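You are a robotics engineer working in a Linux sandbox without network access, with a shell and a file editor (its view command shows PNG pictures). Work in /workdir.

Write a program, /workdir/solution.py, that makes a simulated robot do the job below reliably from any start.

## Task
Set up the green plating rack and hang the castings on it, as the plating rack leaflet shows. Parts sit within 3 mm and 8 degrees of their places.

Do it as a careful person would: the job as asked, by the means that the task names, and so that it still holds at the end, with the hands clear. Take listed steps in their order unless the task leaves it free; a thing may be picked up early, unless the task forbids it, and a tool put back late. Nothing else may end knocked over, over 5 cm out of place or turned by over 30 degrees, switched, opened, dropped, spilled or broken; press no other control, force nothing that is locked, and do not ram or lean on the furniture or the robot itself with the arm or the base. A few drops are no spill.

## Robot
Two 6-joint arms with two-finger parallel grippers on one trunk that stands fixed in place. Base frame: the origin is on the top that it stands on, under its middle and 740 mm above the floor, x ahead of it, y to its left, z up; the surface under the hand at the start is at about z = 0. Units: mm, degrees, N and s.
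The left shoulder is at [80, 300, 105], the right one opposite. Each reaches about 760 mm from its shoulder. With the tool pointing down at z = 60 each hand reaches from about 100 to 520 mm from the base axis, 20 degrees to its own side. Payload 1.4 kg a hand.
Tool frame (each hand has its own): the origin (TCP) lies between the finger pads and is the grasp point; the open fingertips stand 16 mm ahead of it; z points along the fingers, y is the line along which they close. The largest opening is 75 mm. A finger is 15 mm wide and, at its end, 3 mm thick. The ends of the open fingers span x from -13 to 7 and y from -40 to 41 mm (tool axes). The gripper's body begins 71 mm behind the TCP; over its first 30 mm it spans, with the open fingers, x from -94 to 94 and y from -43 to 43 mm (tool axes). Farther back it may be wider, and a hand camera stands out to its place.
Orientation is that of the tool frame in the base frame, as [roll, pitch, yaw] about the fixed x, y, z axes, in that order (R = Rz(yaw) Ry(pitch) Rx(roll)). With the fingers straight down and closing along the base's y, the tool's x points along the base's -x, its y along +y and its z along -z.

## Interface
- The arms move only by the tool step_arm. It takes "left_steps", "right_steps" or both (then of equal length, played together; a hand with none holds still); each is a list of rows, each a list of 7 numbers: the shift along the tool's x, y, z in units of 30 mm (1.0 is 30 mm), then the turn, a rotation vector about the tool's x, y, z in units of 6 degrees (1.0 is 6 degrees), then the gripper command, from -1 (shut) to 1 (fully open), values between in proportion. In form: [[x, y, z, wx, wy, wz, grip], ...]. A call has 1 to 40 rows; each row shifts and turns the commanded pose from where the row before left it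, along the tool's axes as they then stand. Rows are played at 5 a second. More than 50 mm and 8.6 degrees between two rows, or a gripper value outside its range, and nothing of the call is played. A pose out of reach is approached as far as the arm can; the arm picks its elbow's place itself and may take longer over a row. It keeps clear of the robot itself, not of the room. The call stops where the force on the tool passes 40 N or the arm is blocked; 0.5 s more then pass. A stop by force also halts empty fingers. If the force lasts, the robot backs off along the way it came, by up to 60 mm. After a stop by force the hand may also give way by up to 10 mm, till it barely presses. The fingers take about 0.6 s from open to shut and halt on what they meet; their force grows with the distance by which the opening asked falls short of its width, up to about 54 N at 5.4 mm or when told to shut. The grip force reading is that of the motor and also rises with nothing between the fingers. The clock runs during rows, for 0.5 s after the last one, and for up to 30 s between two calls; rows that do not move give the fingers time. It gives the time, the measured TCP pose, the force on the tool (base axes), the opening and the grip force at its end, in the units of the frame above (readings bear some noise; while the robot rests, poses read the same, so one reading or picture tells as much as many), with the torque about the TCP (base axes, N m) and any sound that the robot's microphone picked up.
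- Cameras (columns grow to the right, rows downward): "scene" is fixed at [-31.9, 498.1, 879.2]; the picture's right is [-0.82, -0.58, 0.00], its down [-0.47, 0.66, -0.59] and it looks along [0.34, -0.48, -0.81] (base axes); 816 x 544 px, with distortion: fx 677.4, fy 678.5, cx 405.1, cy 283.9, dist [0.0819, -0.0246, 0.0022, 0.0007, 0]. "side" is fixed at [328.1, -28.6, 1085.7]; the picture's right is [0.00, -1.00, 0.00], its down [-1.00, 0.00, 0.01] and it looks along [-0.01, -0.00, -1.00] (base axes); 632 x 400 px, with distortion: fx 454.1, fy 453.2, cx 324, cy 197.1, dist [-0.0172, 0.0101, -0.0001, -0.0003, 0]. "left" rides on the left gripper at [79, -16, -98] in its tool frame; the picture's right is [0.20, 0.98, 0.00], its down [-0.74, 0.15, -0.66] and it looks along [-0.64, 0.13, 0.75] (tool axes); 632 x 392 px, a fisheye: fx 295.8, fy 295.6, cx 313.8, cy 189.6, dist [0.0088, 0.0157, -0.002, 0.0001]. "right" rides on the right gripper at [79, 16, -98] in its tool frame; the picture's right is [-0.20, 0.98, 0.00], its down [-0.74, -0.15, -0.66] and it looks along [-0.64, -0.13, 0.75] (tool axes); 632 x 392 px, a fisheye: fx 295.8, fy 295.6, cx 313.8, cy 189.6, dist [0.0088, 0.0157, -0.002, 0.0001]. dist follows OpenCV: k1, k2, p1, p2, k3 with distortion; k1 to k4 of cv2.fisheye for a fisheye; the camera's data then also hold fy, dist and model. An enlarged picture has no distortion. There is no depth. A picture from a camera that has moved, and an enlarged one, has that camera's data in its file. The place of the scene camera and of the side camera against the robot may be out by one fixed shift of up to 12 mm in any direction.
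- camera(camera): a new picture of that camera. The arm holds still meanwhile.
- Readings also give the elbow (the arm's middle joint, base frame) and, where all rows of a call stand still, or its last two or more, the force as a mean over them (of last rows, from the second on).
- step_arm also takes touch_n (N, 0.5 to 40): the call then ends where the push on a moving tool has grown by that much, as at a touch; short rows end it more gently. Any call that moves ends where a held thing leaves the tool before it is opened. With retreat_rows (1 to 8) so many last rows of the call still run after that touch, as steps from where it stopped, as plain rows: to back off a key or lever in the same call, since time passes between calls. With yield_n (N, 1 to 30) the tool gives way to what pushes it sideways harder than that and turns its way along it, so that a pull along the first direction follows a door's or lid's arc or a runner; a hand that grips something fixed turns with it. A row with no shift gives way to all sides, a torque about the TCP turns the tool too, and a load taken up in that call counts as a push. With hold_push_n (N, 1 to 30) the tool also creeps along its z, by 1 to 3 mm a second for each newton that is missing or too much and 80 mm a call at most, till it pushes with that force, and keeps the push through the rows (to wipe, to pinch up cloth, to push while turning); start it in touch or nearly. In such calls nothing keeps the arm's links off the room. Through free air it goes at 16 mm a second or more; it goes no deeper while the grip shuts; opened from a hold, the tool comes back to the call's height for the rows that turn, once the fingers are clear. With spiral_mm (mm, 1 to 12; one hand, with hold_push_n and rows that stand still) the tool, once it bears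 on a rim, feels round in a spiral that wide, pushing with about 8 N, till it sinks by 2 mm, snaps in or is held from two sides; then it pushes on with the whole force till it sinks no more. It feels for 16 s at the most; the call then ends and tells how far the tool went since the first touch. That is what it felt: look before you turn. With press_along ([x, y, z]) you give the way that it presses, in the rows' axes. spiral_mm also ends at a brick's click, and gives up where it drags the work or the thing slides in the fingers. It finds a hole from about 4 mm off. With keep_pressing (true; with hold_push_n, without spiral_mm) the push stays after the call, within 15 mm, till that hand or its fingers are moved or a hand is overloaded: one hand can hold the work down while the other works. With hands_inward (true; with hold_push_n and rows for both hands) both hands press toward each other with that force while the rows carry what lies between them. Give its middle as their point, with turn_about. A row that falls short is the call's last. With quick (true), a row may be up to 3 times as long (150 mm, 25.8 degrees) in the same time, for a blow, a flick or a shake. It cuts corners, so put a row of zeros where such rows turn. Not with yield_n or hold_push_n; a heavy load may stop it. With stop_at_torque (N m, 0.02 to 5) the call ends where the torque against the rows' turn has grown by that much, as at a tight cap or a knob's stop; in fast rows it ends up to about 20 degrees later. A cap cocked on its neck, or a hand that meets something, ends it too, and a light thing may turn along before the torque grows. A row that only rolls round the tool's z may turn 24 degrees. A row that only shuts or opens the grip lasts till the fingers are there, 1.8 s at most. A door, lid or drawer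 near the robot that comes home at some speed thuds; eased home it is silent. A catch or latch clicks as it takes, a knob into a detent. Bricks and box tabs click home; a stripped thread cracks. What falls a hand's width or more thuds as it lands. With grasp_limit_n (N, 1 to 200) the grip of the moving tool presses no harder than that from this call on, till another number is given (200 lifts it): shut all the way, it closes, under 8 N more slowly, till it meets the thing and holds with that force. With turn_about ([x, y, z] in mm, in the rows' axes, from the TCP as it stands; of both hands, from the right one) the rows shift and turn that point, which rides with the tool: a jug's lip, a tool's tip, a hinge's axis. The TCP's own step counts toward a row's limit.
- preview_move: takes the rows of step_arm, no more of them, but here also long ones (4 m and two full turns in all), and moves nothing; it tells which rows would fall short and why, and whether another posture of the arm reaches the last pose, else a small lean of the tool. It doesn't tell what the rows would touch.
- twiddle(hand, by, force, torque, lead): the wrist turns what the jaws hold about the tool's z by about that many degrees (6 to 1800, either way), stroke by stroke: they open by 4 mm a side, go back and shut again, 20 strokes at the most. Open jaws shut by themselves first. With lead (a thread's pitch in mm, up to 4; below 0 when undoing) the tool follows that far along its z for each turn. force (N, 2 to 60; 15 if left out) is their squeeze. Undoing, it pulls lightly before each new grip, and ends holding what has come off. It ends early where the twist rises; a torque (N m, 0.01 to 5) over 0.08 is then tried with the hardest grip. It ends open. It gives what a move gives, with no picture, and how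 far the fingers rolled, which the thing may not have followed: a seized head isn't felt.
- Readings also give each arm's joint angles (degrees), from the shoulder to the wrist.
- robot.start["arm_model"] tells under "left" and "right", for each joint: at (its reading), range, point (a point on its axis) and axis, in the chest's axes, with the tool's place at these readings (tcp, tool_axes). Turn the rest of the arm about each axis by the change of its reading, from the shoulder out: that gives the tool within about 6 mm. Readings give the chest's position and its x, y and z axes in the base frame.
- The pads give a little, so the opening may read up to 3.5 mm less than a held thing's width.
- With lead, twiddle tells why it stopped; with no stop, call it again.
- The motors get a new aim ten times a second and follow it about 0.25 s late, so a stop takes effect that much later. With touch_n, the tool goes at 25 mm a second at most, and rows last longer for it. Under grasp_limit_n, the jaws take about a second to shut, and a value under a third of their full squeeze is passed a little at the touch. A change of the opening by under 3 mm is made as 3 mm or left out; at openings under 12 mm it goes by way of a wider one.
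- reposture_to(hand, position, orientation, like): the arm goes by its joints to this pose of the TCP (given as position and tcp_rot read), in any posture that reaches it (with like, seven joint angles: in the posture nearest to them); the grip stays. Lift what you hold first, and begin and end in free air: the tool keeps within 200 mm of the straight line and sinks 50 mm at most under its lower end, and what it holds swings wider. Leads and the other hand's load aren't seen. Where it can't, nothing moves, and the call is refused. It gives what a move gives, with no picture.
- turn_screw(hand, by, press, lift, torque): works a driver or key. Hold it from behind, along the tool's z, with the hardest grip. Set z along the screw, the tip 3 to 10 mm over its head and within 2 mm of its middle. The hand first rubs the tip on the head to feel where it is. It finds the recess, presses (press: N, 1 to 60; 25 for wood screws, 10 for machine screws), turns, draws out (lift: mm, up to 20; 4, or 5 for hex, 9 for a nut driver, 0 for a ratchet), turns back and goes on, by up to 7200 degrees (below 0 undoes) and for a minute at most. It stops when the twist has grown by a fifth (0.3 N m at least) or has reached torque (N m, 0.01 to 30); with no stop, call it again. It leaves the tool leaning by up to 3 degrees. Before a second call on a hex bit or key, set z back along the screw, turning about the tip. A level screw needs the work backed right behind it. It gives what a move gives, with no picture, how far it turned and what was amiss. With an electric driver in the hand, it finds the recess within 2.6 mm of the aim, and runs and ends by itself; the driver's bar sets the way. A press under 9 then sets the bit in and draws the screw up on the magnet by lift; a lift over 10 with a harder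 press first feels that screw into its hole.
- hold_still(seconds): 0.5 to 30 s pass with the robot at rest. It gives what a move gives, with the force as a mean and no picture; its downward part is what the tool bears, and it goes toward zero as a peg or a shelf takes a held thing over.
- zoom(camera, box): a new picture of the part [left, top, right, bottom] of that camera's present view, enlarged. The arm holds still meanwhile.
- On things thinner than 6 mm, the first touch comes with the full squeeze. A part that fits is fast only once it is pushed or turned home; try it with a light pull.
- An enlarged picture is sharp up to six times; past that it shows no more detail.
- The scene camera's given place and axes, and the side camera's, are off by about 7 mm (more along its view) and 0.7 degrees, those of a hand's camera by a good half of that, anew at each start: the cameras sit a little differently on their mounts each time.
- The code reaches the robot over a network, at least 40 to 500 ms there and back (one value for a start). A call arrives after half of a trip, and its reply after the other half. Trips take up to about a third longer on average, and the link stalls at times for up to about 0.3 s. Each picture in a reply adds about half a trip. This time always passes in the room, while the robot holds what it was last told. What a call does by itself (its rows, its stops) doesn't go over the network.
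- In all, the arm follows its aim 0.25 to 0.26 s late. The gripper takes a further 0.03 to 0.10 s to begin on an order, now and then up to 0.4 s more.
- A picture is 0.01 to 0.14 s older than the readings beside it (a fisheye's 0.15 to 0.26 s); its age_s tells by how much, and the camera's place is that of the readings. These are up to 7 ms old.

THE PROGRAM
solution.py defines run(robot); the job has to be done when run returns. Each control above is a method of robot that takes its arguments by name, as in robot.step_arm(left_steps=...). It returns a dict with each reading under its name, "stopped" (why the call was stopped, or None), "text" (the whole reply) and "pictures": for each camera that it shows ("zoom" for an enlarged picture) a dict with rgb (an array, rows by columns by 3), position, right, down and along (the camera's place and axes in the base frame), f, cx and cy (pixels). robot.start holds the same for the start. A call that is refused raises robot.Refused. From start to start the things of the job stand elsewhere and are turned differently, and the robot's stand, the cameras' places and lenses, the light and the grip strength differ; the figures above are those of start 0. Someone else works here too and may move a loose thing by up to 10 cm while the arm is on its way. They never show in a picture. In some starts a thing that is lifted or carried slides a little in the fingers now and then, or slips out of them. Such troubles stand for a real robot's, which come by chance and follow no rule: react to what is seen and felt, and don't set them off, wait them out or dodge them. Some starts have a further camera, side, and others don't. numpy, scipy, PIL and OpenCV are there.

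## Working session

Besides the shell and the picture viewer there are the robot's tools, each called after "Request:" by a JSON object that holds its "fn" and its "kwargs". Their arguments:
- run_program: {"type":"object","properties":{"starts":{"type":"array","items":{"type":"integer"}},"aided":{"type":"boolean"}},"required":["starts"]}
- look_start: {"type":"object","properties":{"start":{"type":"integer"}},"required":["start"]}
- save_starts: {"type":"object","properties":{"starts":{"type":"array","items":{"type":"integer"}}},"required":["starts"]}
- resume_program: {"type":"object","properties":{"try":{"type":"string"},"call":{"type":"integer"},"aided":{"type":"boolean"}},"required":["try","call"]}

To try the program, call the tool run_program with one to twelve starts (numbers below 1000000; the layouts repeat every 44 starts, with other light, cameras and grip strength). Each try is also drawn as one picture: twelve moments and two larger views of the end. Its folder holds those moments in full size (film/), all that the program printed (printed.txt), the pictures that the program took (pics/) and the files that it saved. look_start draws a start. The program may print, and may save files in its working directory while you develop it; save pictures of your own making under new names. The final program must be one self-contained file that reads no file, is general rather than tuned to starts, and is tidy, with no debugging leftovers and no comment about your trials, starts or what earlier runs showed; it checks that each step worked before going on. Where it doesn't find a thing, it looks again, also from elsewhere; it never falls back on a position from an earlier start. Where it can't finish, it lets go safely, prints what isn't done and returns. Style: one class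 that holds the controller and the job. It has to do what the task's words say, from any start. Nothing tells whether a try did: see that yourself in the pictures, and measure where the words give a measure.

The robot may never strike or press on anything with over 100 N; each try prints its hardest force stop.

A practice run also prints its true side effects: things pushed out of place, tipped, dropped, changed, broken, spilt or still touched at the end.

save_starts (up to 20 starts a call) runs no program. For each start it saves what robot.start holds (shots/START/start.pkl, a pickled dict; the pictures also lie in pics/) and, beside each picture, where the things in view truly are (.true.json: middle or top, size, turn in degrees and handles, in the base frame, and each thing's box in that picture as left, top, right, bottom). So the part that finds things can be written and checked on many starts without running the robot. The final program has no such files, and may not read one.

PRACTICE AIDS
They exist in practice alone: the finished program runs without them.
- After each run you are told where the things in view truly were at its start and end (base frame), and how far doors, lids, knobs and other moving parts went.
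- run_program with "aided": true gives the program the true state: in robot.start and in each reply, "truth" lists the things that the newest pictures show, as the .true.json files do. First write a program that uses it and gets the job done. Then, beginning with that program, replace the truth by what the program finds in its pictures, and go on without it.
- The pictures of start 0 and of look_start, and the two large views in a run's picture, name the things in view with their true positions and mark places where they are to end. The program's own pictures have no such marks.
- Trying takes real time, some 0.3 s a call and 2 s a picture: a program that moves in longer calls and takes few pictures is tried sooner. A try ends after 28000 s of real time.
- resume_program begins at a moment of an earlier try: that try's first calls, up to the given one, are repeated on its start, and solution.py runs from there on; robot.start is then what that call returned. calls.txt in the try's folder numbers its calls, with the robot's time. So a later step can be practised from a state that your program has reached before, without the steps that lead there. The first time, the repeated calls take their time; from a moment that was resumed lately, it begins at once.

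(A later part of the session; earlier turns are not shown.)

Request:
{"fn": "run_program", "kwargs": {"starts": [643,687,731,732,733,734,735,736,737,738,739,740]}}

```text
start 643: the program ran to its end; ended at 2512 s after 1269 calls; force stops 0; side effects: none; picture: runs/087_start643/film.png
truly, at the start (base frame, mm): plating rack frame middle [404.0, 41.0, 108.0], turned 92.0 degrees; pronged bar middle [300.0, 217.0, 9.0], turned 2.0 degrees; pronged bar middle [303.0, 276.0, 9.0], turned -1.0 degrees; pronged bar middle [432.0, 355.0, 9.0], turned 2.0 degrees; cast ring middle [236.0, -54.0, 12.0], turned 134.0 degrees; cast ring middle [473.0, -137.0, 12.0], turned -180.0 degrees; cast ring middle [440.0, -305.0, 12.0], turned 119.0 degrees; cast ring middle [265.0, -95.0, 12.0], turned 122.0 degrees; cast medium hoop middle [300.0, -206.0, 20.0], turned -90.0 degrees; cast medium hoop middle [340.0, -206.0, 20.0], turned -90.0 degrees; cast medium hoop middle [380.0, -205.0, 20.0], turned -90.0 degrees; cast medium hoop middle [420.0, -205.0, 20.0], turned -90.0 degrees; cast large hoop middle [300.0, -150.0, 23.0], turned -90.0 degrees; cast large hoop middle [340.0, -150.0, 23.0], turned -90.0 degrees; cast large hoop middle [380.0, -149.0, 23.0], turned -90.0 degrees; cast large hoop middle [420.0, -149.0, 23.0], turned -90.0 degrees
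truly, at the end (base frame, mm): plating rack frame middle [400.0, 199.0, 108.0], turned -4.0 degrees; pronged bar middle [396.0, 128.0, 71.0], turned -4.0 degrees; pronged bar middle [402.0, 218.0, 171.0], turned -4.0 degrees; pronged bar middle [399.0, 173.0, 121.0], turned -4.0 degrees; cast ring middle [325.0, 220.0, 155.0], turned 177.0 degrees; cast ring middle [480.0, 210.0, 155.0], turned 174.0 degrees; cast ring middle [428.0, 213.0, 155.0], turned 174.0 degrees; cast ring middle [376.0, 218.0, 155.0], turned 174.0 degrees; cast medium hoop middle [321.0, 176.0, 101.0], turned -4.0 degrees; cast medium hoop middle [373.0, 173.0, 101.0], turned -5.0 degrees; cast medium hoop middle [425.0, 169.0, 101.0], turned -5.0 degrees; cast medium hoop middle [477.0, 164.0, 101.0], turned -7.0 degrees; cast large hoop middle [318.0, 132.0, 48.0], turned -3.0 degrees; cast large hoop middle [473.0, 121.0, 49.0], turned -6.0 degrees; cast large hoop middle [369.0, 128.0, 48.0], turned -4.0 degrees; cast large hoop middle [421.0, 124.0, 48.0], turned -6.0 degrees
the hook is not where it was
the fingers missed the hook
the fingers missed the hook
the fingers missed the hook
the fingers missed the hook
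the fingers missed the hook
the fingers missed the hook
not done: a hook is not quite in its place

start 687: the program ran to its end; ended at 3141 s after 1423 calls; force stops 0; side effects: none; picture: runs/087_start687/film.png
truly, at the start (base frame, mm): plating rack frame middle [404.0, 41.0, 108.0], turned 92.0 degrees; pronged bar middle [300.0, 217.0, 9.0], turned 2.0 degrees; pronged bar middle [303.0, 276.0, 9.0], turned -1.0 degrees; pronged bar middle [432.0, 355.0, 9.0], turned 2.0 degrees; cast ring middle [236.0, -54.0, 12.0], turned 134.0 degrees; cast ring middle [473.0, -137.0, 12.0], turned -180.0 degrees; cast ring middle [440.0, -305.0, 12.0], turned 119.0 degrees; cast ring middle [265.0, -95.0, 12.0], turned 122.0 degrees; cast medium hoop middle [300.0, -206.0, 20.0], turned -90.0 degrees; cast medium hoop middle [340.0, -206.0, 20.0], turned -90.0 degrees; cast medium hoop middle [380.0, -205.0, 20.0], turned -90.0 degrees; cast medium hoop middle [420.0, -205.0, 20.0], turned -90.0 degrees; cast large hoop middle [300.0, -150.0, 23.0], turned -90.0 degrees; cast large hoop middle [340.0, -150.0, 23.0], turned -90.0 degrees; cast large hoop middle [380.0, -149.0, 23.0], turned -90.0 degrees; cast large hoop middle [420.0, -149.0, 23.0], turned -90.0 degrees
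truly, at the end (base frame, mm): plating rack frame middle [398.0, 292.0, 108.0], turned 2.0 degrees; pronged bar middle [398.0, 265.0, 121.0], turned 2.0 degrees; pronged bar middle [401.0, 220.0, 71.0], turned 2.0 degrees; pronged bar middle [397.0, 310.0, 171.0], turned 2.0 degrees; cast ring middle [371.0, 306.0, 155.0], turned -179.0 degrees; cast ring middle [475.0, 311.0, 155.0], turned -2.0 degrees; cast ring middle [423.0, 308.0, 155.0], turned -179.0 degrees; cast ring middle [319.0, 306.0, 155.0], turned 1.0 degrees; cast medium hoop middle [476.0, 266.0, 101.0], turned -179.0 degrees; cast medium hoop middle [320.0, 260.0, 101.0], turned 1.0 degrees; cast medium hoop middle [372.0, 261.0, 101.0], turned 1.0 degrees; cast medium hoop middle [424.0, 263.0, 101.0], turned 2.0 degrees; cast large hoop middle [479.0, 222.0, 49.0], turned 0.0 degrees; cast large hoop middle [323.0, 214.0, 49.0], turned 3.0 degrees; cast large hoop middle [375.0, 217.0, 48.0], turned -2.0 degrees; cast large hoop middle [428.0, 219.0, 48.0], turned 0.0 degrees
the bar is not where it was
the fingers missed the hook
the fingers missed the hook
the fingers missed the hook
no room to turn the hook
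no room to turn the hook
no room to turn the hook
no room to turn the hook
not done: a hook is not quite in its place

start 731: the program ran to its end; ended at 2357 s after 1169 calls; force stops 0; side effects: none; picture: runs/087_start731/film.png
truly, at the start (base frame, mm): plating rack frame middle [404.0, 41.0, 108.0], turned 92.0 degrees; pronged bar middle [300.0, 217.0, 9.0], turned 2.0 degrees; pronged bar middle [303.0, 276.0, 9.0], turned -1.0 degrees; pronged bar middle [432.0, 355.0, 9.0], turned 2.0 degrees; cast ring middle [236.0, -54.0, 12.0], turned 134.0 degrees; cast ring middle [473.0, -137.0, 12.0], turned -180.0 degrees; cast ring middle [440.0, -305.0, 12.0], turned 119.0 degrees; cast ring middle [265.0, -95.0, 12.0], turned 122.0 degrees; cast medium hoop middle [300.0, -206.0, 20.0], turned -90.0 degrees; cast medium hoop middle [340.0, -206.0, 20.0], turned -90.0 degrees; cast medium hoop middle [380.0, -205.0, 20.0], turned -90.0 degrees; cast medium hoop middle [420.0, -205.0, 20.0], turned -90.0 degrees; cast large hoop middle [300.0, -150.0, 23.0], turned -90.0 degrees; cast large hoop middle [340.0, -150.0, 23.0], turned -90.0 degrees; cast large hoop middle [380.0, -149.0, 23.0], turned -90.0 degrees; cast large hoop middle [420.0, -149.0, 23.0], turned -90.0 degrees
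truly, at the end (base frame, mm): plating rack frame middle [433.0, 164.0, 108.0], turned -2.0 degrees; pronged bar middle [297.0, 282.0, 14.0], turned 1.0 degrees; pronged bar middle [430.0, 93.0, 71.0], turned -2.0 degrees; pronged bar middle [431.0, 138.0, 121.0], turned -2.0 degrees; cast ring middle [236.0, -54.0, 12.0], turned 134.0 degrees; cast ring middle [473.0, -137.0, 12.0], turned -180.0 degrees; cast ring middle [440.0, -305.0, 12.0], turned 119.0 degrees; cast ring middle [265.0, -95.0, 12.0], turned 122.0 degrees; cast medium hoop middle [353.0, 138.0, 101.0], turned -1.0 degrees; cast medium hoop middle [405.0, 137.0, 101.0], turned -2.0 degrees; cast medium hoop middle [457.0, 136.0, 101.0], turned -3.0 degrees; cast medium hoop middle [509.0, 134.0, 101.0], turned -4.0 degrees; cast large hoop middle [352.0, 94.0, 48.0], turned 0.0 degrees; cast large hoop middle [507.0, 89.0, 49.0], turned -4.0 degrees; cast large hoop middle [404.0, 93.0, 48.0], turned -2.0 degrees; cast large hoop middle [456.0, 90.0, 49.0], turned -2.0 degrees
the left arm stopped: stopped in row 10 (left hand): the held thing left the tool; the commanded pose is now the measured one
the left arm stopped: stopped in row 12 (left hand): the held thing left the tool; the commanded pose is now the measured one
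the fingers missed the hook
no room to take the hook
no room to take the hook
no room to take the hook
no room to take the hook
no room to take the hook
no room to take the hook
no room to take the hook
no room to take the hook
not done: a bar is missing from the rack
not done: a ring is missing from the rack
not done: a ring is missing from the rack
not done: a ring is missing from the rack
not done: a ring is missing from the rack
not done: a hook is not quite in its place

start 732: the program ran to its end; ended at 1307 s after 621 calls; force stops 0; side effects: none; picture: runs/087_start732/film.png
truly, at the start (base frame, mm): plating rack frame middle [395.0, 90.0, 108.0], turned -88.0 degrees; pronged bar middle [383.0, 268.0, 9.0], turned -4.0 degrees; pronged bar middle [399.0, 338.0, 9.0], turned 7.0 degrees; pronged bar middle [292.0, 428.0, 9.0], turned 0.0 degrees; cast ring middle [472.0, -81.0, 12.0], turned -27.0 degrees; cast ring middle [191.0, -112.0, 12.0], turned -178.0 degrees; cast ring middle [418.0, -269.0, 12.0], turned -174.0 degrees; cast ring middle [405.0, -314.0, 12.0], turned -66.0 degrees; cast medium hoop middle [294.0, -145.0, 20.0], turned -87.0 degrees; cast medium hoop middle [334.0, -143.0, 20.0], turned -87.0 degrees; cast medium hoop middle [374.0, -141.0, 20.0], turned -87.0 degrees; cast medium hoop middle [414.0, -139.0, 20.0], turned -87.0 degrees; cast large hoop middle [291.0, -89.0, 23.0], turned -87.0 degrees; cast large hoop middle [331.0, -87.0, 23.0], turned -87.0 degrees; cast large hoop middle [371.0, -85.0, 23.0], turned -87.0 degrees; cast large hoop middle [411.0, -83.0, 23.0], turned -87.0 degrees
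truly, at the end (base frame, mm): plating rack frame middle [395.0, 90.0, 108.0], turned -88.0 degrees; pronged bar middle [369.0, 90.0, 121.0], turned -88.0 degrees; pronged bar middle [414.0, 92.0, 171.0], turned -88.0 degrees; pronged bar middle [324.0, 88.0, 71.0], turned -88.0 degrees; cast ring middle [413.0, 66.0, 155.0], turned -88.0 degrees; cast ring middle [410.0, 170.0, 155.0], turned -87.0 degrees; cast ring middle [417.0, 14.0, 155.0], turned -89.0 degrees; cast ring middle [411.0, 117.0, 155.0], turned -86.0 degrees; cast medium hoop middle [365.0, 168.0, 102.0], turned -87.0 degrees; cast medium hoop middle [367.0, 116.0, 101.0], turned -87.0 degrees; cast medium hoop middle [369.0, 64.0, 101.0], turned -87.0 degrees; cast medium hoop middle [371.0, 12.0, 102.0], turned -88.0 degrees; cast large hoop middle [319.0, 166.0, 48.0], turned -86.0 degrees; cast large hoop middle [325.0, 10.0, 48.0], turned -89.0 degrees; cast large hoop middle [321.0, 114.0, 48.0], turned -92.0 degrees; cast large hoop middle [324.0, 62.0, 48.0], turned -90.0 degrees

start 733: the program ran to its end; ended at 1540 s after 678 calls; force stops 0; side effects: none; picture: runs/087_start733/film.png
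truly, at the start (base frame, mm): plating rack frame middle [380.0, 52.0, 108.0], turned -94.0 degrees; pronged bar middle [350.0, 214.0, 9.0], turned 0.0 degrees; pronged bar middle [370.0, 268.0, 9.0], turned 1.0 degrees; pronged bar middle [488.0, 337.0, 9.0], turned -7.0 degrees; cast ring middle [194.0, -52.0, 12.0], turned -7.0 degrees; cast ring middle [349.0, -379.0, 12.0], turned -9.0 degrees; cast ring middle [237.0, -178.0, 12.0], turned 70.0 degrees; cast ring middle [460.0, -352.0, 12.0], turned 106.0 degrees; cast medium hoop middle [316.0, -202.0, 20.0], turned -79.0 degrees; cast medium hoop middle [355.0, -195.0, 20.0], turned -79.0 degrees; cast medium hoop middle [395.0, -187.0, 20.0], turned -79.0 degrees; cast medium hoop middle [434.0, -180.0, 20.0], turned -79.0 degrees; cast large hoop middle [306.0, -147.0, 23.0], turned -79.0 degrees; cast large hoop middle [345.0, -140.0, 23.0], turned -79.0 degrees; cast large hoop middle [384.0, -132.0, 23.0], turned -79.0 degrees; cast large hoop middle [424.0, -125.0, 23.0], turned -79.0 degrees
truly, at the end (base frame, mm): plating rack frame middle [380.0, 52.0, 108.0], turned -94.0 degrees; pronged bar middle [308.0, 58.0, 71.0], turned -94.0 degrees; pronged bar middle [353.0, 54.0, 121.0], turned -94.0 degrees; pronged bar middle [398.0, 51.0, 171.0], turned -94.0 degrees; cast ring middle [391.0, -27.0, 155.0], turned -95.0 degrees; cast ring middle [393.0, 25.0, 155.0], turned 86.0 degrees; cast ring middle [402.0, 129.0, 155.0], turned 87.0 degrees; cast ring middle [398.0, 77.0, 155.0], turned 86.0 degrees; cast medium hoop middle [359.0, 132.0, 102.0], turned -94.0 degrees; cast medium hoop middle [353.0, 80.0, 101.0], turned -94.0 degrees; cast medium hoop middle [349.0, 28.0, 101.0], turned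 84.0 degrees; cast medium hoop middle [346.0, -24.0, 101.0], turned -94.0 degrees; cast large hoop middle [312.0, 136.0, 48.0], turned -93.0 degrees; cast large hoop middle [300.0, -19.0, 49.0], turned -97.0 degrees; cast large hoop middle [308.0, 84.0, 48.0], turned -95.0 degrees; cast large hoop middle [305.0, 32.0, 49.0], turned 85.0 degrees

start 734: the program ran to its end; ended at 1308 s after 583 calls; force stops 0; side effects: none; picture: runs/087_start734/film.png
truly, at the start (base frame, mm): plating rack frame middle [368.0, 86.0, 108.0], turned -86.0 degrees; pronged bar middle [347.0, 258.0, 9.0], turned 2.0 degrees; pronged bar middle [333.0, 305.0, 9.0], turned 0.0 degrees; pronged bar middle [279.0, 392.0, 9.0], turned 14.0 degrees; cast ring middle [212.0, -28.0, 12.0], turned 4.0 degrees; cast ring middle [462.0, -141.0, 12.0], turned -40.0 degrees; cast ring middle [461.0, -209.0, 12.0], turned -132.0 degrees; cast ring middle [180.0, -194.0, 12.0], turned -111.0 degrees; cast medium hoop middle [282.0, -163.0, 20.0], turned -90.0 degrees; cast medium hoop middle [322.0, -163.0, 20.0], turned -90.0 degrees; cast medium hoop middle [362.0, -163.0, 20.0], turned -90.0 degrees; cast medium hoop middle [402.0, -162.0, 20.0], turned -90.0 degrees; cast large hoop middle [282.0, -107.0, 23.0], turned -90.0 degrees; cast large hoop middle [322.0, -107.0, 23.0], turned -90.0 degrees; cast large hoop middle [362.0, -107.0, 23.0], turned -90.0 degrees; cast large hoop middle [402.0, -106.0, 23.0], turned -90.0 degrees
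truly, at the end (base frame, mm): plating rack frame middle [368.0, 86.0, 108.0], turned -86.0 degrees; pronged bar middle [297.0, 82.0, 71.0], turned -86.0 degrees; pronged bar middle [342.0, 85.0, 121.0], turned -86.0 degrees; pronged bar middle [387.0, 88.0, 171.0], turned -86.0 degrees; cast ring middle [379.0, 166.0, 155.0], turned 95.0 degrees; cast ring middle [388.0, 63.0, 155.0], turned -86.0 degrees; cast ring middle [392.0, 11.0, 155.0], turned 94.0 degrees; cast ring middle [383.0, 114.0, 155.0], turned -85.0 degrees; cast medium hoop middle [341.0, 59.0, 101.0], turned -86.0 degrees; cast medium hoop middle [335.0, 163.0, 101.0], turned -83.0 degrees; cast medium hoop middle [338.0, 111.0, 101.0], turned -86.0 degrees; cast medium hoop middle [347.0, 7.0, 101.0], turned -85.0 degrees; cast large hoop middle [289.0, 159.0, 48.0], turned -84.0 degrees; cast large hoop middle [301.0, 4.0, 49.0], turned -87.0 degrees; cast large hoop middle [293.0, 107.0, 48.0], turned -85.0 degrees; cast large hoop middle [297.0, 55.0, 49.0], turned -85.0 degrees

start 735: the program ran to its end; ended at 1579 s after 647 calls; force stops 0; side effects: none; picture: runs/087_start735/film.png
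truly, at the start (base frame, mm): plating rack frame middle [371.0, 40.0, 108.0], turned -90.0 degrees; pronged bar middle [440.0, 208.0, 9.0], turned 6.0 degrees; pronged bar middle [293.0, 296.0, 9.0], turned 3.0 degrees; pronged bar middle [332.0, 357.0, 9.0], turned 175.0 degrees; cast ring middle [247.0, -192.0, 12.0], turned -7.0 degrees; cast ring middle [243.0, -315.0, 12.0], turned 118.0 degrees; cast ring middle [367.0, -352.0, 12.0], turned -155.0 degrees; cast ring middle [164.0, -56.0, 12.0], turned 146.0 degrees; cast medium hoop middle [323.0, -186.0, 20.0], turned -94.0 degrees; cast medium hoop middle [363.0, -189.0, 20.0], turned -94.0 degrees; cast medium hoop middle [403.0, -192.0, 20.0], turned -94.0 degrees; cast medium hoop middle [443.0, -195.0, 20.0], turned -94.0 degrees; cast large hoop middle [328.0, -130.0, 23.0], turned -94.0 degrees; cast large hoop middle [368.0, -133.0, 23.0], turned -94.0 degrees; cast large hoop middle [407.0, -136.0, 23.0], turned -94.0 degrees; cast large hoop middle [447.0, -139.0, 23.0], turned -94.0 degrees
truly, at the end (base frame, mm): plating rack frame middle [371.0, 40.0, 108.0], turned -90.0 degrees; pronged bar middle [300.0, 40.0, 71.0], turned -90.0 degrees; pronged bar middle [345.0, 41.0, 121.0], turned -90.0 degrees; pronged bar middle [390.0, 41.0, 171.0], turned -90.0 degrees; cast ring middle [389.0, 67.0, 155.0], turned -89.0 degrees; cast ring middle [389.0, -37.0, 155.0], turned -89.0 degrees; cast ring middle [388.0, 15.0, 155.0], turned -90.0 degrees; cast ring middle [387.0, 119.0, 155.0], turned -90.0 degrees; cast medium hoop middle [343.0, 119.0, 101.0], turned -88.0 degrees; cast medium hoop middle [343.0, 67.0, 101.0], turned -90.0 degrees; cast medium hoop middle [343.0, 15.0, 101.0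], turned -90.0 degrees; cast medium hoop middle [344.0, -37.0, 101.0], turned -89.0 degrees; cast large hoop middle [298.0, -37.0, 48.0], turned 91.0 degrees; cast large hoop middle [297.0, 66.0, 49.0], turned 91.0 degrees; cast large hoop middle [298.0, 15.0, 48.0], turned -92.0 degrees; cast large hoop middle [297.0, 118.0, 48.0], turned -89.0 degrees

start 736: the program ran to its end; ended at 1472 s after 654 calls; force stops 0; side effects: none; picture: runs/087_start736/film.png
truly, at the start (base frame, mm): plating rack frame middle [331.0, 93.0, 108.0], turned -96.0 degrees; pronged bar middle [330.0, 268.0, 9.0], turned 1.0 degrees; pronged bar middle [392.0, 317.0, 9.0], turned 2.0 degrees; pronged bar middle [399.0, 415.0, 9.0], turned -177.0 degrees; cast ring middle [166.0, -96.0, 12.0], turned -176.0 degrees; cast ring middle [265.0, -263.0, 12.0], turned 82.0 degrees; cast ring middle [418.0, -120.0, 12.0], turned 34.0 degrees; cast ring middle [116.0, 10.0, 12.0], turned 38.0 degrees; cast medium hoop middle [240.0, -147.0, 20.0], turned -90.0 degrees; cast medium hoop middle [280.0, -147.0, 20.0], turned -90.0 degrees; cast medium hoop middle [320.0, -147.0, 20.0], turned -90.0 degrees; cast medium hoop middle [360.0, -147.0, 20.0], turned -90.0 degrees; cast large hoop middle [240.0, -91.0, 23.0], turned -90.0 degrees; cast large hoop middle [280.0, -91.0, 23.0], turned -90.0 degrees; cast large hoop middle [320.0, -91.0, 23.0], turned -90.0 degrees; cast large hoop middle [360.0, -91.0, 23.0], turned -90.0 degrees
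truly, at the end (base frame, mm): plating rack frame middle [331.0, 93.0, 108.0], turned -96.0 degrees; pronged bar middle [305.0, 97.0, 121.0], turned -96.0 degrees; pronged bar middle [260.0, 102.0, 71.0], turned -96.0 degrees; pronged bar middle [349.0, 92.0, 171.0], turned -96.0 degrees; cast ring middle [357.0, 170.0, 155.0], turned -96.0 degrees; cast ring middle [344.0, 66.0, 155.0], turned -95.0 degrees; cast ring middle [340.0, 14.0, 155.0], turned -95.0 degrees; cast ring middle [351.0, 118.0, 155.0], turned -96.0 degrees; cast medium hoop middle [295.0, 19.0, 101.0], turned 84.0 degrees; cast medium hoop middle [306.0, 123.0, 101.0], turned -96.0 degrees; cast medium hoop middle [311.0, 175.0, 101.0], turned -95.0 degrees; cast medium hoop middle [301.0, 71.0, 101.0], turned -97.0 degrees; cast large hoop middle [266.0, 180.0, 48.0], turned -95.0 degrees; cast large hoop middle [249.0, 25.0, 48.0], turned -97.0 degrees; cast large hoop middle [261.0, 127.0, 48.0], turned -96.0 degrees; cast large hoop middle [255.0, 76.0, 48.0], turned -96.0 degrees
the right arm stopped: a row fell short

start 737: the program ran to its end; ended at 1599 s after 649 calls; force stops 0; side effects: none; picture: runs/087_start737/film.png
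truly, at the start (base frame, mm): plating rack frame middle [325.0, 102.0, 108.0], turned -89.0 degrees; pronged bar middle [303.0, 259.0, 9.0], turned 0.0 degrees; pronged bar middle [282.0, 325.0, 9.0], turned -3.0 degrees; pronged bar middle [275.0, 389.0, 9.0], turned -6.0 degrees; cast ring middle [204.0, -32.0, 12.0], turned -44.0 degrees; cast ring middle [418.0, -97.0, 12.0], turned 65.0 degrees; cast ring middle [88.0, 14.0, 12.0], turned 72.0 degrees; cast ring middle [403.0, -257.0, 12.0], turned -113.0 degrees; cast medium hoop middle [240.0, -147.0, 20.0], turned -90.0 degrees; cast medium hoop middle [280.0, -147.0, 20.0], turned -90.0 degrees; cast medium hoop middle [320.0, -147.0, 20.0], turned -90.0 degrees; cast medium hoop middle [360.0, -147.0, 20.0], turned -90.0 degrees; cast large hoop middle [240.0, -91.0, 23.0], turned -90.0 degrees; cast large hoop middle [280.0, -91.0, 23.0], turned -90.0 degrees; cast large hoop middle [320.0, -91.0, 23.0], turned -90.0 degrees; cast large hoop middle [360.0, -91.0, 23.0], turned -90.0 degrees
truly, at the end (base frame, mm): plating rack frame middle [325.0, 102.0, 108.0], turned -89.0 degrees; pronged bar middle [299.0, 103.0, 121.0], turned -89.0 degrees; pronged bar middle [344.0, 103.0, 171.0], turned -89.0 degrees; pronged bar middle [254.0, 102.0, 71.0], turned -89.0 degrees; cast ring middle [340.0, 181.0, 155.0], turned -88.0 degrees; cast ring middle [343.0, 25.0, 155.0], turned -89.0 degrees; cast ring middle [341.0, 129.0, 155.0], turned -89.0 degrees; cast ring middle [341.0, 77.0, 155.0], turned -90.0 degrees; cast medium hoop middle [297.0, 25.0, 101.0], turned -90.0 degrees; cast medium hoop middle [297.0, 181.0, 102.0], turned -89.0 degrees; cast medium hoop middle [296.0, 129.0, 101.0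], turned -89.0 degrees; cast medium hoop middle [297.0, 77.0, 101.0], turned -90.0 degrees; cast large hoop middle [251.0, 180.0, 49.0], turned -88.0 degrees; cast large hoop middle [253.0, 25.0, 49.0], turned -91.0 degrees; cast large hoop middle [251.0, 128.0, 48.0], turned -89.0 degrees; cast large hoop middle [252.0, 76.0, 49.0], turned -89.0 degrees

start 738: the program ran to its end; ended at 1782 s after 661 calls; force stops 0; side effects: none; picture: runs/087_start738/film.png
truly, at the start (base frame, mm): plating rack frame middle [395.0, 35.0, 108.0], turned -94.0 degrees; pronged bar middle [382.0, 207.0, 9.0], turned 2.0 degrees; pronged bar middle [358.0, 260.0, 9.0], turned -1.0 degrees; pronged bar middle [294.0, 314.0, 9.0], turned 177.0 degrees; cast ring middle [169.0, 56.0, 12.0], turned 56.0 degrees; cast ring middle [406.0, -305.0, 12.0], turned 13.0 degrees; cast ring middle [170.0, -327.0, 12.0], turned 58.0 degrees; cast ring middle [209.0, -169.0, 12.0], turned -174.0 degrees; cast medium hoop middle [304.0, -192.0, 20.0], turned -93.0 degrees; cast medium hoop middle [344.0, -195.0, 20.0], turned -93.0 degrees; cast medium hoop middle [384.0, -197.0, 20.0], turned -93.0 degrees; cast medium hoop middle [424.0, -199.0, 20.0], turned -93.0 degrees; cast large hoop middle [307.0, -136.0, 23.0], turned -93.0 degrees; cast large hoop middle [347.0, -139.0, 23.0], turned -93.0 degrees; cast large hoop middle [387.0, -141.0, 23.0], turned -93.0 degrees; cast large hoop middle [427.0, -144.0, 23.0], turned -93.0 degrees
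truly, at the end (base frame, mm): plating rack frame middle [395.0, 35.0, 108.0], turned -94.0 degrees; pronged bar middle [369.0, 38.0, 121.0], turned -94.0 degrees; pronged bar middle [324.0, 40.0, 71.0], turned -94.0 degrees; pronged bar middle [414.0, 35.0, 171.0], turned -94.0 degrees; cast ring middle [417.0, 113.0, 155.0], turned 87.0 degrees; cast ring middle [411.0, 9.0, 155.0], turned 85.0 degrees; cast ring middle [408.0, -43.0, 155.0], turned -95.0 degrees; cast ring middle [413.0, 61.0, 155.0], turned -94.0 degrees; cast medium hoop middle [362.0, -40.0, 101.0], turned -94.0 degrees; cast medium hoop middle [373.0, 116.0, 101.0], turned -93.0 degrees; cast medium hoop middle [369.0, 64.0, 101.0], turned -94.0 degrees; cast medium hoop middle [365.0, 12.0, 101.0], turned -94.0 degrees; cast large hoop middle [328.0, 118.0, 48.0], turned -91.0 degrees; cast large hoop middle [319.0, -37.0, 48.0], turned -94.0 degrees; cast large hoop middle [325.0, 66.0, 48.0], turned -97.0 degrees; cast large hoop middle [321.0, 14.0, 48.0], turned -94.0 degrees

start 739: the program ran to its end; ended at 1694 s after 726 calls; force stops 0; side effects: none; picture: runs/087_start739/film.png
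truly, at the start (base frame, mm): plating rack frame middle [344.0, 77.0, 108.0], turned -91.0 degrees; pronged bar middle [272.0, 243.0, 9.0], turned 0.0 degrees; pronged bar middle [286.0, 335.0, 9.0], turned 0.0 degrees; pronged bar middle [243.0, 380.0, 9.0], turned 0.0 degrees; cast ring middle [254.0, -302.0, 12.0], turned 42.0 degrees; cast ring middle [83.0, -78.0, 12.0], turned -173.0 degrees; cast ring middle [122.0, -175.0, 12.0], turned -152.0 degrees; cast ring middle [199.0, -268.0, 12.0], turned -1.0 degrees; cast medium hoop middle [240.0, -147.0, 20.0], turned -90.0 degrees; cast medium hoop middle [280.0, -147.0, 20.0], turned -90.0 degrees; cast medium hoop middle [320.0, -147.0, 20.0], turned -90.0 degrees; cast medium hoop middle [360.0, -147.0, 20.0], turned -90.0 degrees; cast large hoop middle [240.0, -91.0, 23.0], turned -90.0 degrees; cast large hoop middle [280.0, -91.0, 23.0], turned -90.0 degrees; cast large hoop middle [320.0, -91.0, 23.0], turned -90.0 degrees; cast large hoop middle [360.0, -91.0, 23.0], turned -90.0 degrees
truly, at the end (base frame, mm): plating rack frame middle [344.0, 78.0, 108.0], turned -91.0 degrees; pronged bar middle [272.0, 80.0, 71.0], turned -91.0 degrees; pronged bar middle [317.0, 79.0, 121.0], turned -91.0 degrees; pronged bar middle [362.0, 78.0, 171.0], turned -91.0 degrees; cast ring middle [360.0, 104.0, 155.0], turned 90.0 degrees; cast ring middle [359.0, 0.0, 155.0], turned -90.0 degrees; cast ring middle [360.0, 52.0, 155.0], turned -91.0 degrees; cast ring middle [361.0, 156.0, 155.0], turned 89.0 degrees; cast medium hoop middle [314.0, 1.0, 101.0], turned -91.0 degrees; cast medium hoop middle [318.0, 157.0, 102.0], turned -91.0 degrees; cast medium hoop middle [314.0, 105.0, 101.0], turned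 -91.0 degrees; cast medium hoop middle [315.0, 53.0, 101.0], turned -92.0 degrees; cast large hoop middle [272.0, 158.0, 48.0], turned -90.0 degrees; cast large hoop middle [269.0, 2.0, 48.0], turned -92.0 degrees; cast large hoop middle [270.0, 106.0, 49.0], turned 90.0 degrees; cast large hoop middle [271.0, 54.0, 49.0], turned 90.0 degrees

start 740: the program ran to its end; ended at 1491 s after 637 calls; force stops 0; side effects: none; picture: runs/087_start740/film.png
truly, at the start (base frame, mm): plating rack frame middle [400.0, 97.0, 108.0], turned -92.0 degrees; pronged bar middle [350.0, 264.0, 9.0], turned 0.0 degrees; pronged bar middle [364.0, 323.0, 9.0], turned 2.0 degrees; pronged bar middle [341.0, 396.0, 9.0], turned 3.0 degrees; cast ring middle [413.0, -247.0, 12.0], turned -52.0 degrees; cast ring middle [220.0, -29.0, 12.0], turned -92.0 degrees; cast ring middle [209.0, -148.0, 12.0], turned -3.0 degrees; cast ring middle [484.0, -137.0, 12.0], turned -107.0 degrees; cast medium hoop middle [312.0, -128.0, 20.0], turned -90.0 degrees; cast medium hoop middle [352.0, -128.0, 20.0], turned -90.0 degrees; cast medium hoop middle [392.0, -128.0, 20.0], turned -90.0 degrees; cast medium hoop middle [432.0, -128.0, 20.0], turned -90.0 degrees; cast large hoop middle [312.0, -72.0, 23.0], turned -90.0 degrees; cast large hoop middle [352.0, -72.0, 23.0], turned -90.0 degrees; cast large hoop middle [392.0, -72.0, 23.0], turned -90.0 degrees; cast large hoop middle [432.0, -72.0, 23.0], turned -90.0 degrees
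truly, at the end (base frame, mm): plating rack frame middle [400.0, 97.0, 108.0], turned -92.0 degrees; pronged bar middle [329.0, 100.0, 71.0], turned -92.0 degrees; pronged bar middle [374.0, 99.0, 121.0], turned -92.0 degrees; pronged bar middle [419.0, 96.0, 171.0], turned -92.0 degrees; cast ring middle [414.0, 70.0, 155.0], turned -92.0 degrees; cast ring middle [419.0, 122.0, 155.0], turned -93.0 degrees; cast ring middle [419.0, 174.0, 155.0], turned 88.0 degrees; cast ring middle [414.0, 18.0, 155.0], turned -92.0 degrees; cast medium hoop middle [376.0, 177.0, 102.0], turned -92.0 degrees; cast medium hoop middle [372.0, 125.0, 101.0], turned -92.0 degrees; cast medium hoop middle [373.0, 73.0, 101.0], turned -91.0 degrees; cast medium hoop middle [370.0, 21.0, 101.0], turned -92.0 degrees; cast large hoop middle [328.0, 178.0, 48.0], turned -93.0 degrees; cast large hoop middle [325.0, 23.0, 48.0], turned -94.0 degrees; cast large hoop middle [327.0, 126.0, 49.0], turned -93.0 degrees; cast large hoop middle [327.0, 74.0, 49.0], turned -91.0 degrees
the left arm stopped: stopped in row 11 (left hand): the held thing left the tool; the commanded pose is now the measured one
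```

```bash
cd /workdir && cmp solution.py old/final_087.py && echo same && timeout 100 python3 hk.py 087; ls -la m.png; cat hk.py | head -40
```

```text
same
734 side 1.6mm yaw-0 s0.8 side 1.3mm yaw-0 s0.9
732 side 1.1mm yaw5 s0.8 side 1.2mm yaw1 s0.9
740 side 1.1mm yaw2 s0.9 side 1.1mm yaw-1 s0.9
736 side 1.2mm yaw3 s0.7 side 1.6mm yaw0 s0.8
737 side 1.2mm yaw6 s0.8 side 1.5mm yaw1 s0.8
735 side 1.2mm yaw4 s0.7 side 1.1mm yaw0 s0.8
733 scene 2.1mm yaw-0 s0.8 scene 0.9mm yaw1 s0.7
739 side 1.2mm yaw1 s0.9 side 1.1mm yaw-0 s1.0
738 side 1.2mm yaw3 s0.8 side 1.1mm yaw-1 s0.8
731 side 1.3mm yaw-0 s0.9 side 1.2mm yaw-38 s0.8
643 side 1.0mm yaw23 s0.4 side 1.3mm yaw-1 s0.8
687 side 0.1mm yaw4 s0.7 side 1.3mm yaw8 s0.3
-rw-r--r-- 1 agent agent 1071455 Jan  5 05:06 m.png
"""hk.py RUN [starts]: last fixed-camera pictures of each start around both hooks, with the wanted outline dotted in"""
from v import *
import os
rows=[];S=130
for d in sorted(glob.glob(f'runs/{int(sys.argv[1]):03d}_start*'),key=os.path.getmtime):
    if sys.argv[2:] and d.split('start')[1] not in sys.argv[2:]: continue
    P=sorted(glob.glob(d+'/pics/*_zoom.json'),key=lambda s:-int(s.split('/')[-1].split('_')[0]));got={}
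    for p in P[:40]:
        J=json.load(open(p));c='scene' if abs(J['position'][1])>250 else 'side'
        if J['position'][2]>650 and c not in got and 1000<J['f']<2600: got[c]=mkview(dict(J,rgb=np.ascontiguousarray(cv2.imread(p[:-5]+'.png')[...,::-1])))
    ims=[];txt=d.split('start')[1]
    for c in ('scene','side'):
        if c not in got: ims+=[np.zeros((S,S,3),np.uint8)]*2;continue
        v=got[c];f=best_fit(v,SHAPES['frame'],rack_guesses(v),[9,9,9,.7,.7,4],v.hidden)
        for s in seats()[-2:]:
            sh=Bag(**vars(SHAPES['hook']));sh.edges=sh.edges[::4];ims.append(over(v,[(sh,f.pose@s.pose)],S,txt=d.split('start')[1]))
            if c=='side' or len(got)==1: h=fit(v,SHAPES['hook'],f.pose@s.pose,spread([2,2,.5,1,1,12]),v.hidden);t=twist(inv(f.pose@s.pose)@h.pose);txt+=f' {c} {norm(t[:3]):.1f}mm yaw{t[5]:.0f} s{h.score:.1f}'
    print(txt);rows+=ims
show(rows,12 if len(rows)>24 else 8)
```

View /workdir/m.png

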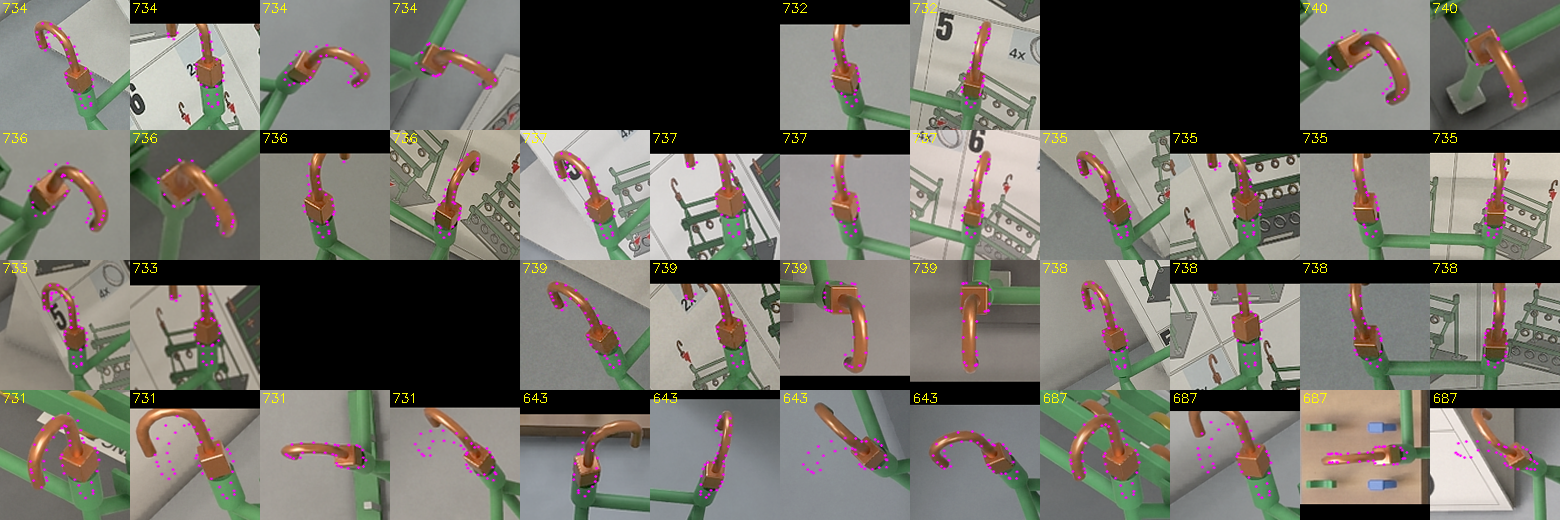

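```bash
cd /workdir && grep -nE "open\(|imwrite|pickle|truth|np\.save|np\.load" solution.py | head; wc -l solution.py; grep -nE "^class |^def run" solution.py; for d in $(ls -dtr runs/087_start*); do echo "== $d"; tail -n 6 $d/printed.txt | cut -c1-160; done
```

```text
2830 solution.py
952:class Setback(Exception):
956:class PlatingRackJob:
2829:def run(robot):
== runs/087_start734
== runs/087_start732
== runs/087_start740
the left arm stopped: stopped in row 11 (left hand): the held thing left the tool; the commanded pose is now the measured one
== runs/087_start736
the right arm stopped: a row fell short
== runs/087_start737
== runs/087_start735
== runs/087_start733
== runs/087_start739
== runs/087_start738
== runs/087_start731
not done: a bar is missing from the rack
not done: a ring is missing from the rack
not done: a ring is missing from the rack
not done: a ring is missing from the rack
not done: a ring is missing from the rack
not done: a hook is not quite in its place
== runs/087_start643
the fingers missed the hook
the fingers missed the hook
the fingers missed the hook
the fingers missed the hook
the fingers missed the hook
not done: a hook is not quite in its place
== runs/087_start687
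the fingers missed the hook
no room to turn the hook
no room to turn the hook
no room to turn the hook
no room to turn the hook
not done: a hook is not quite in its place
```

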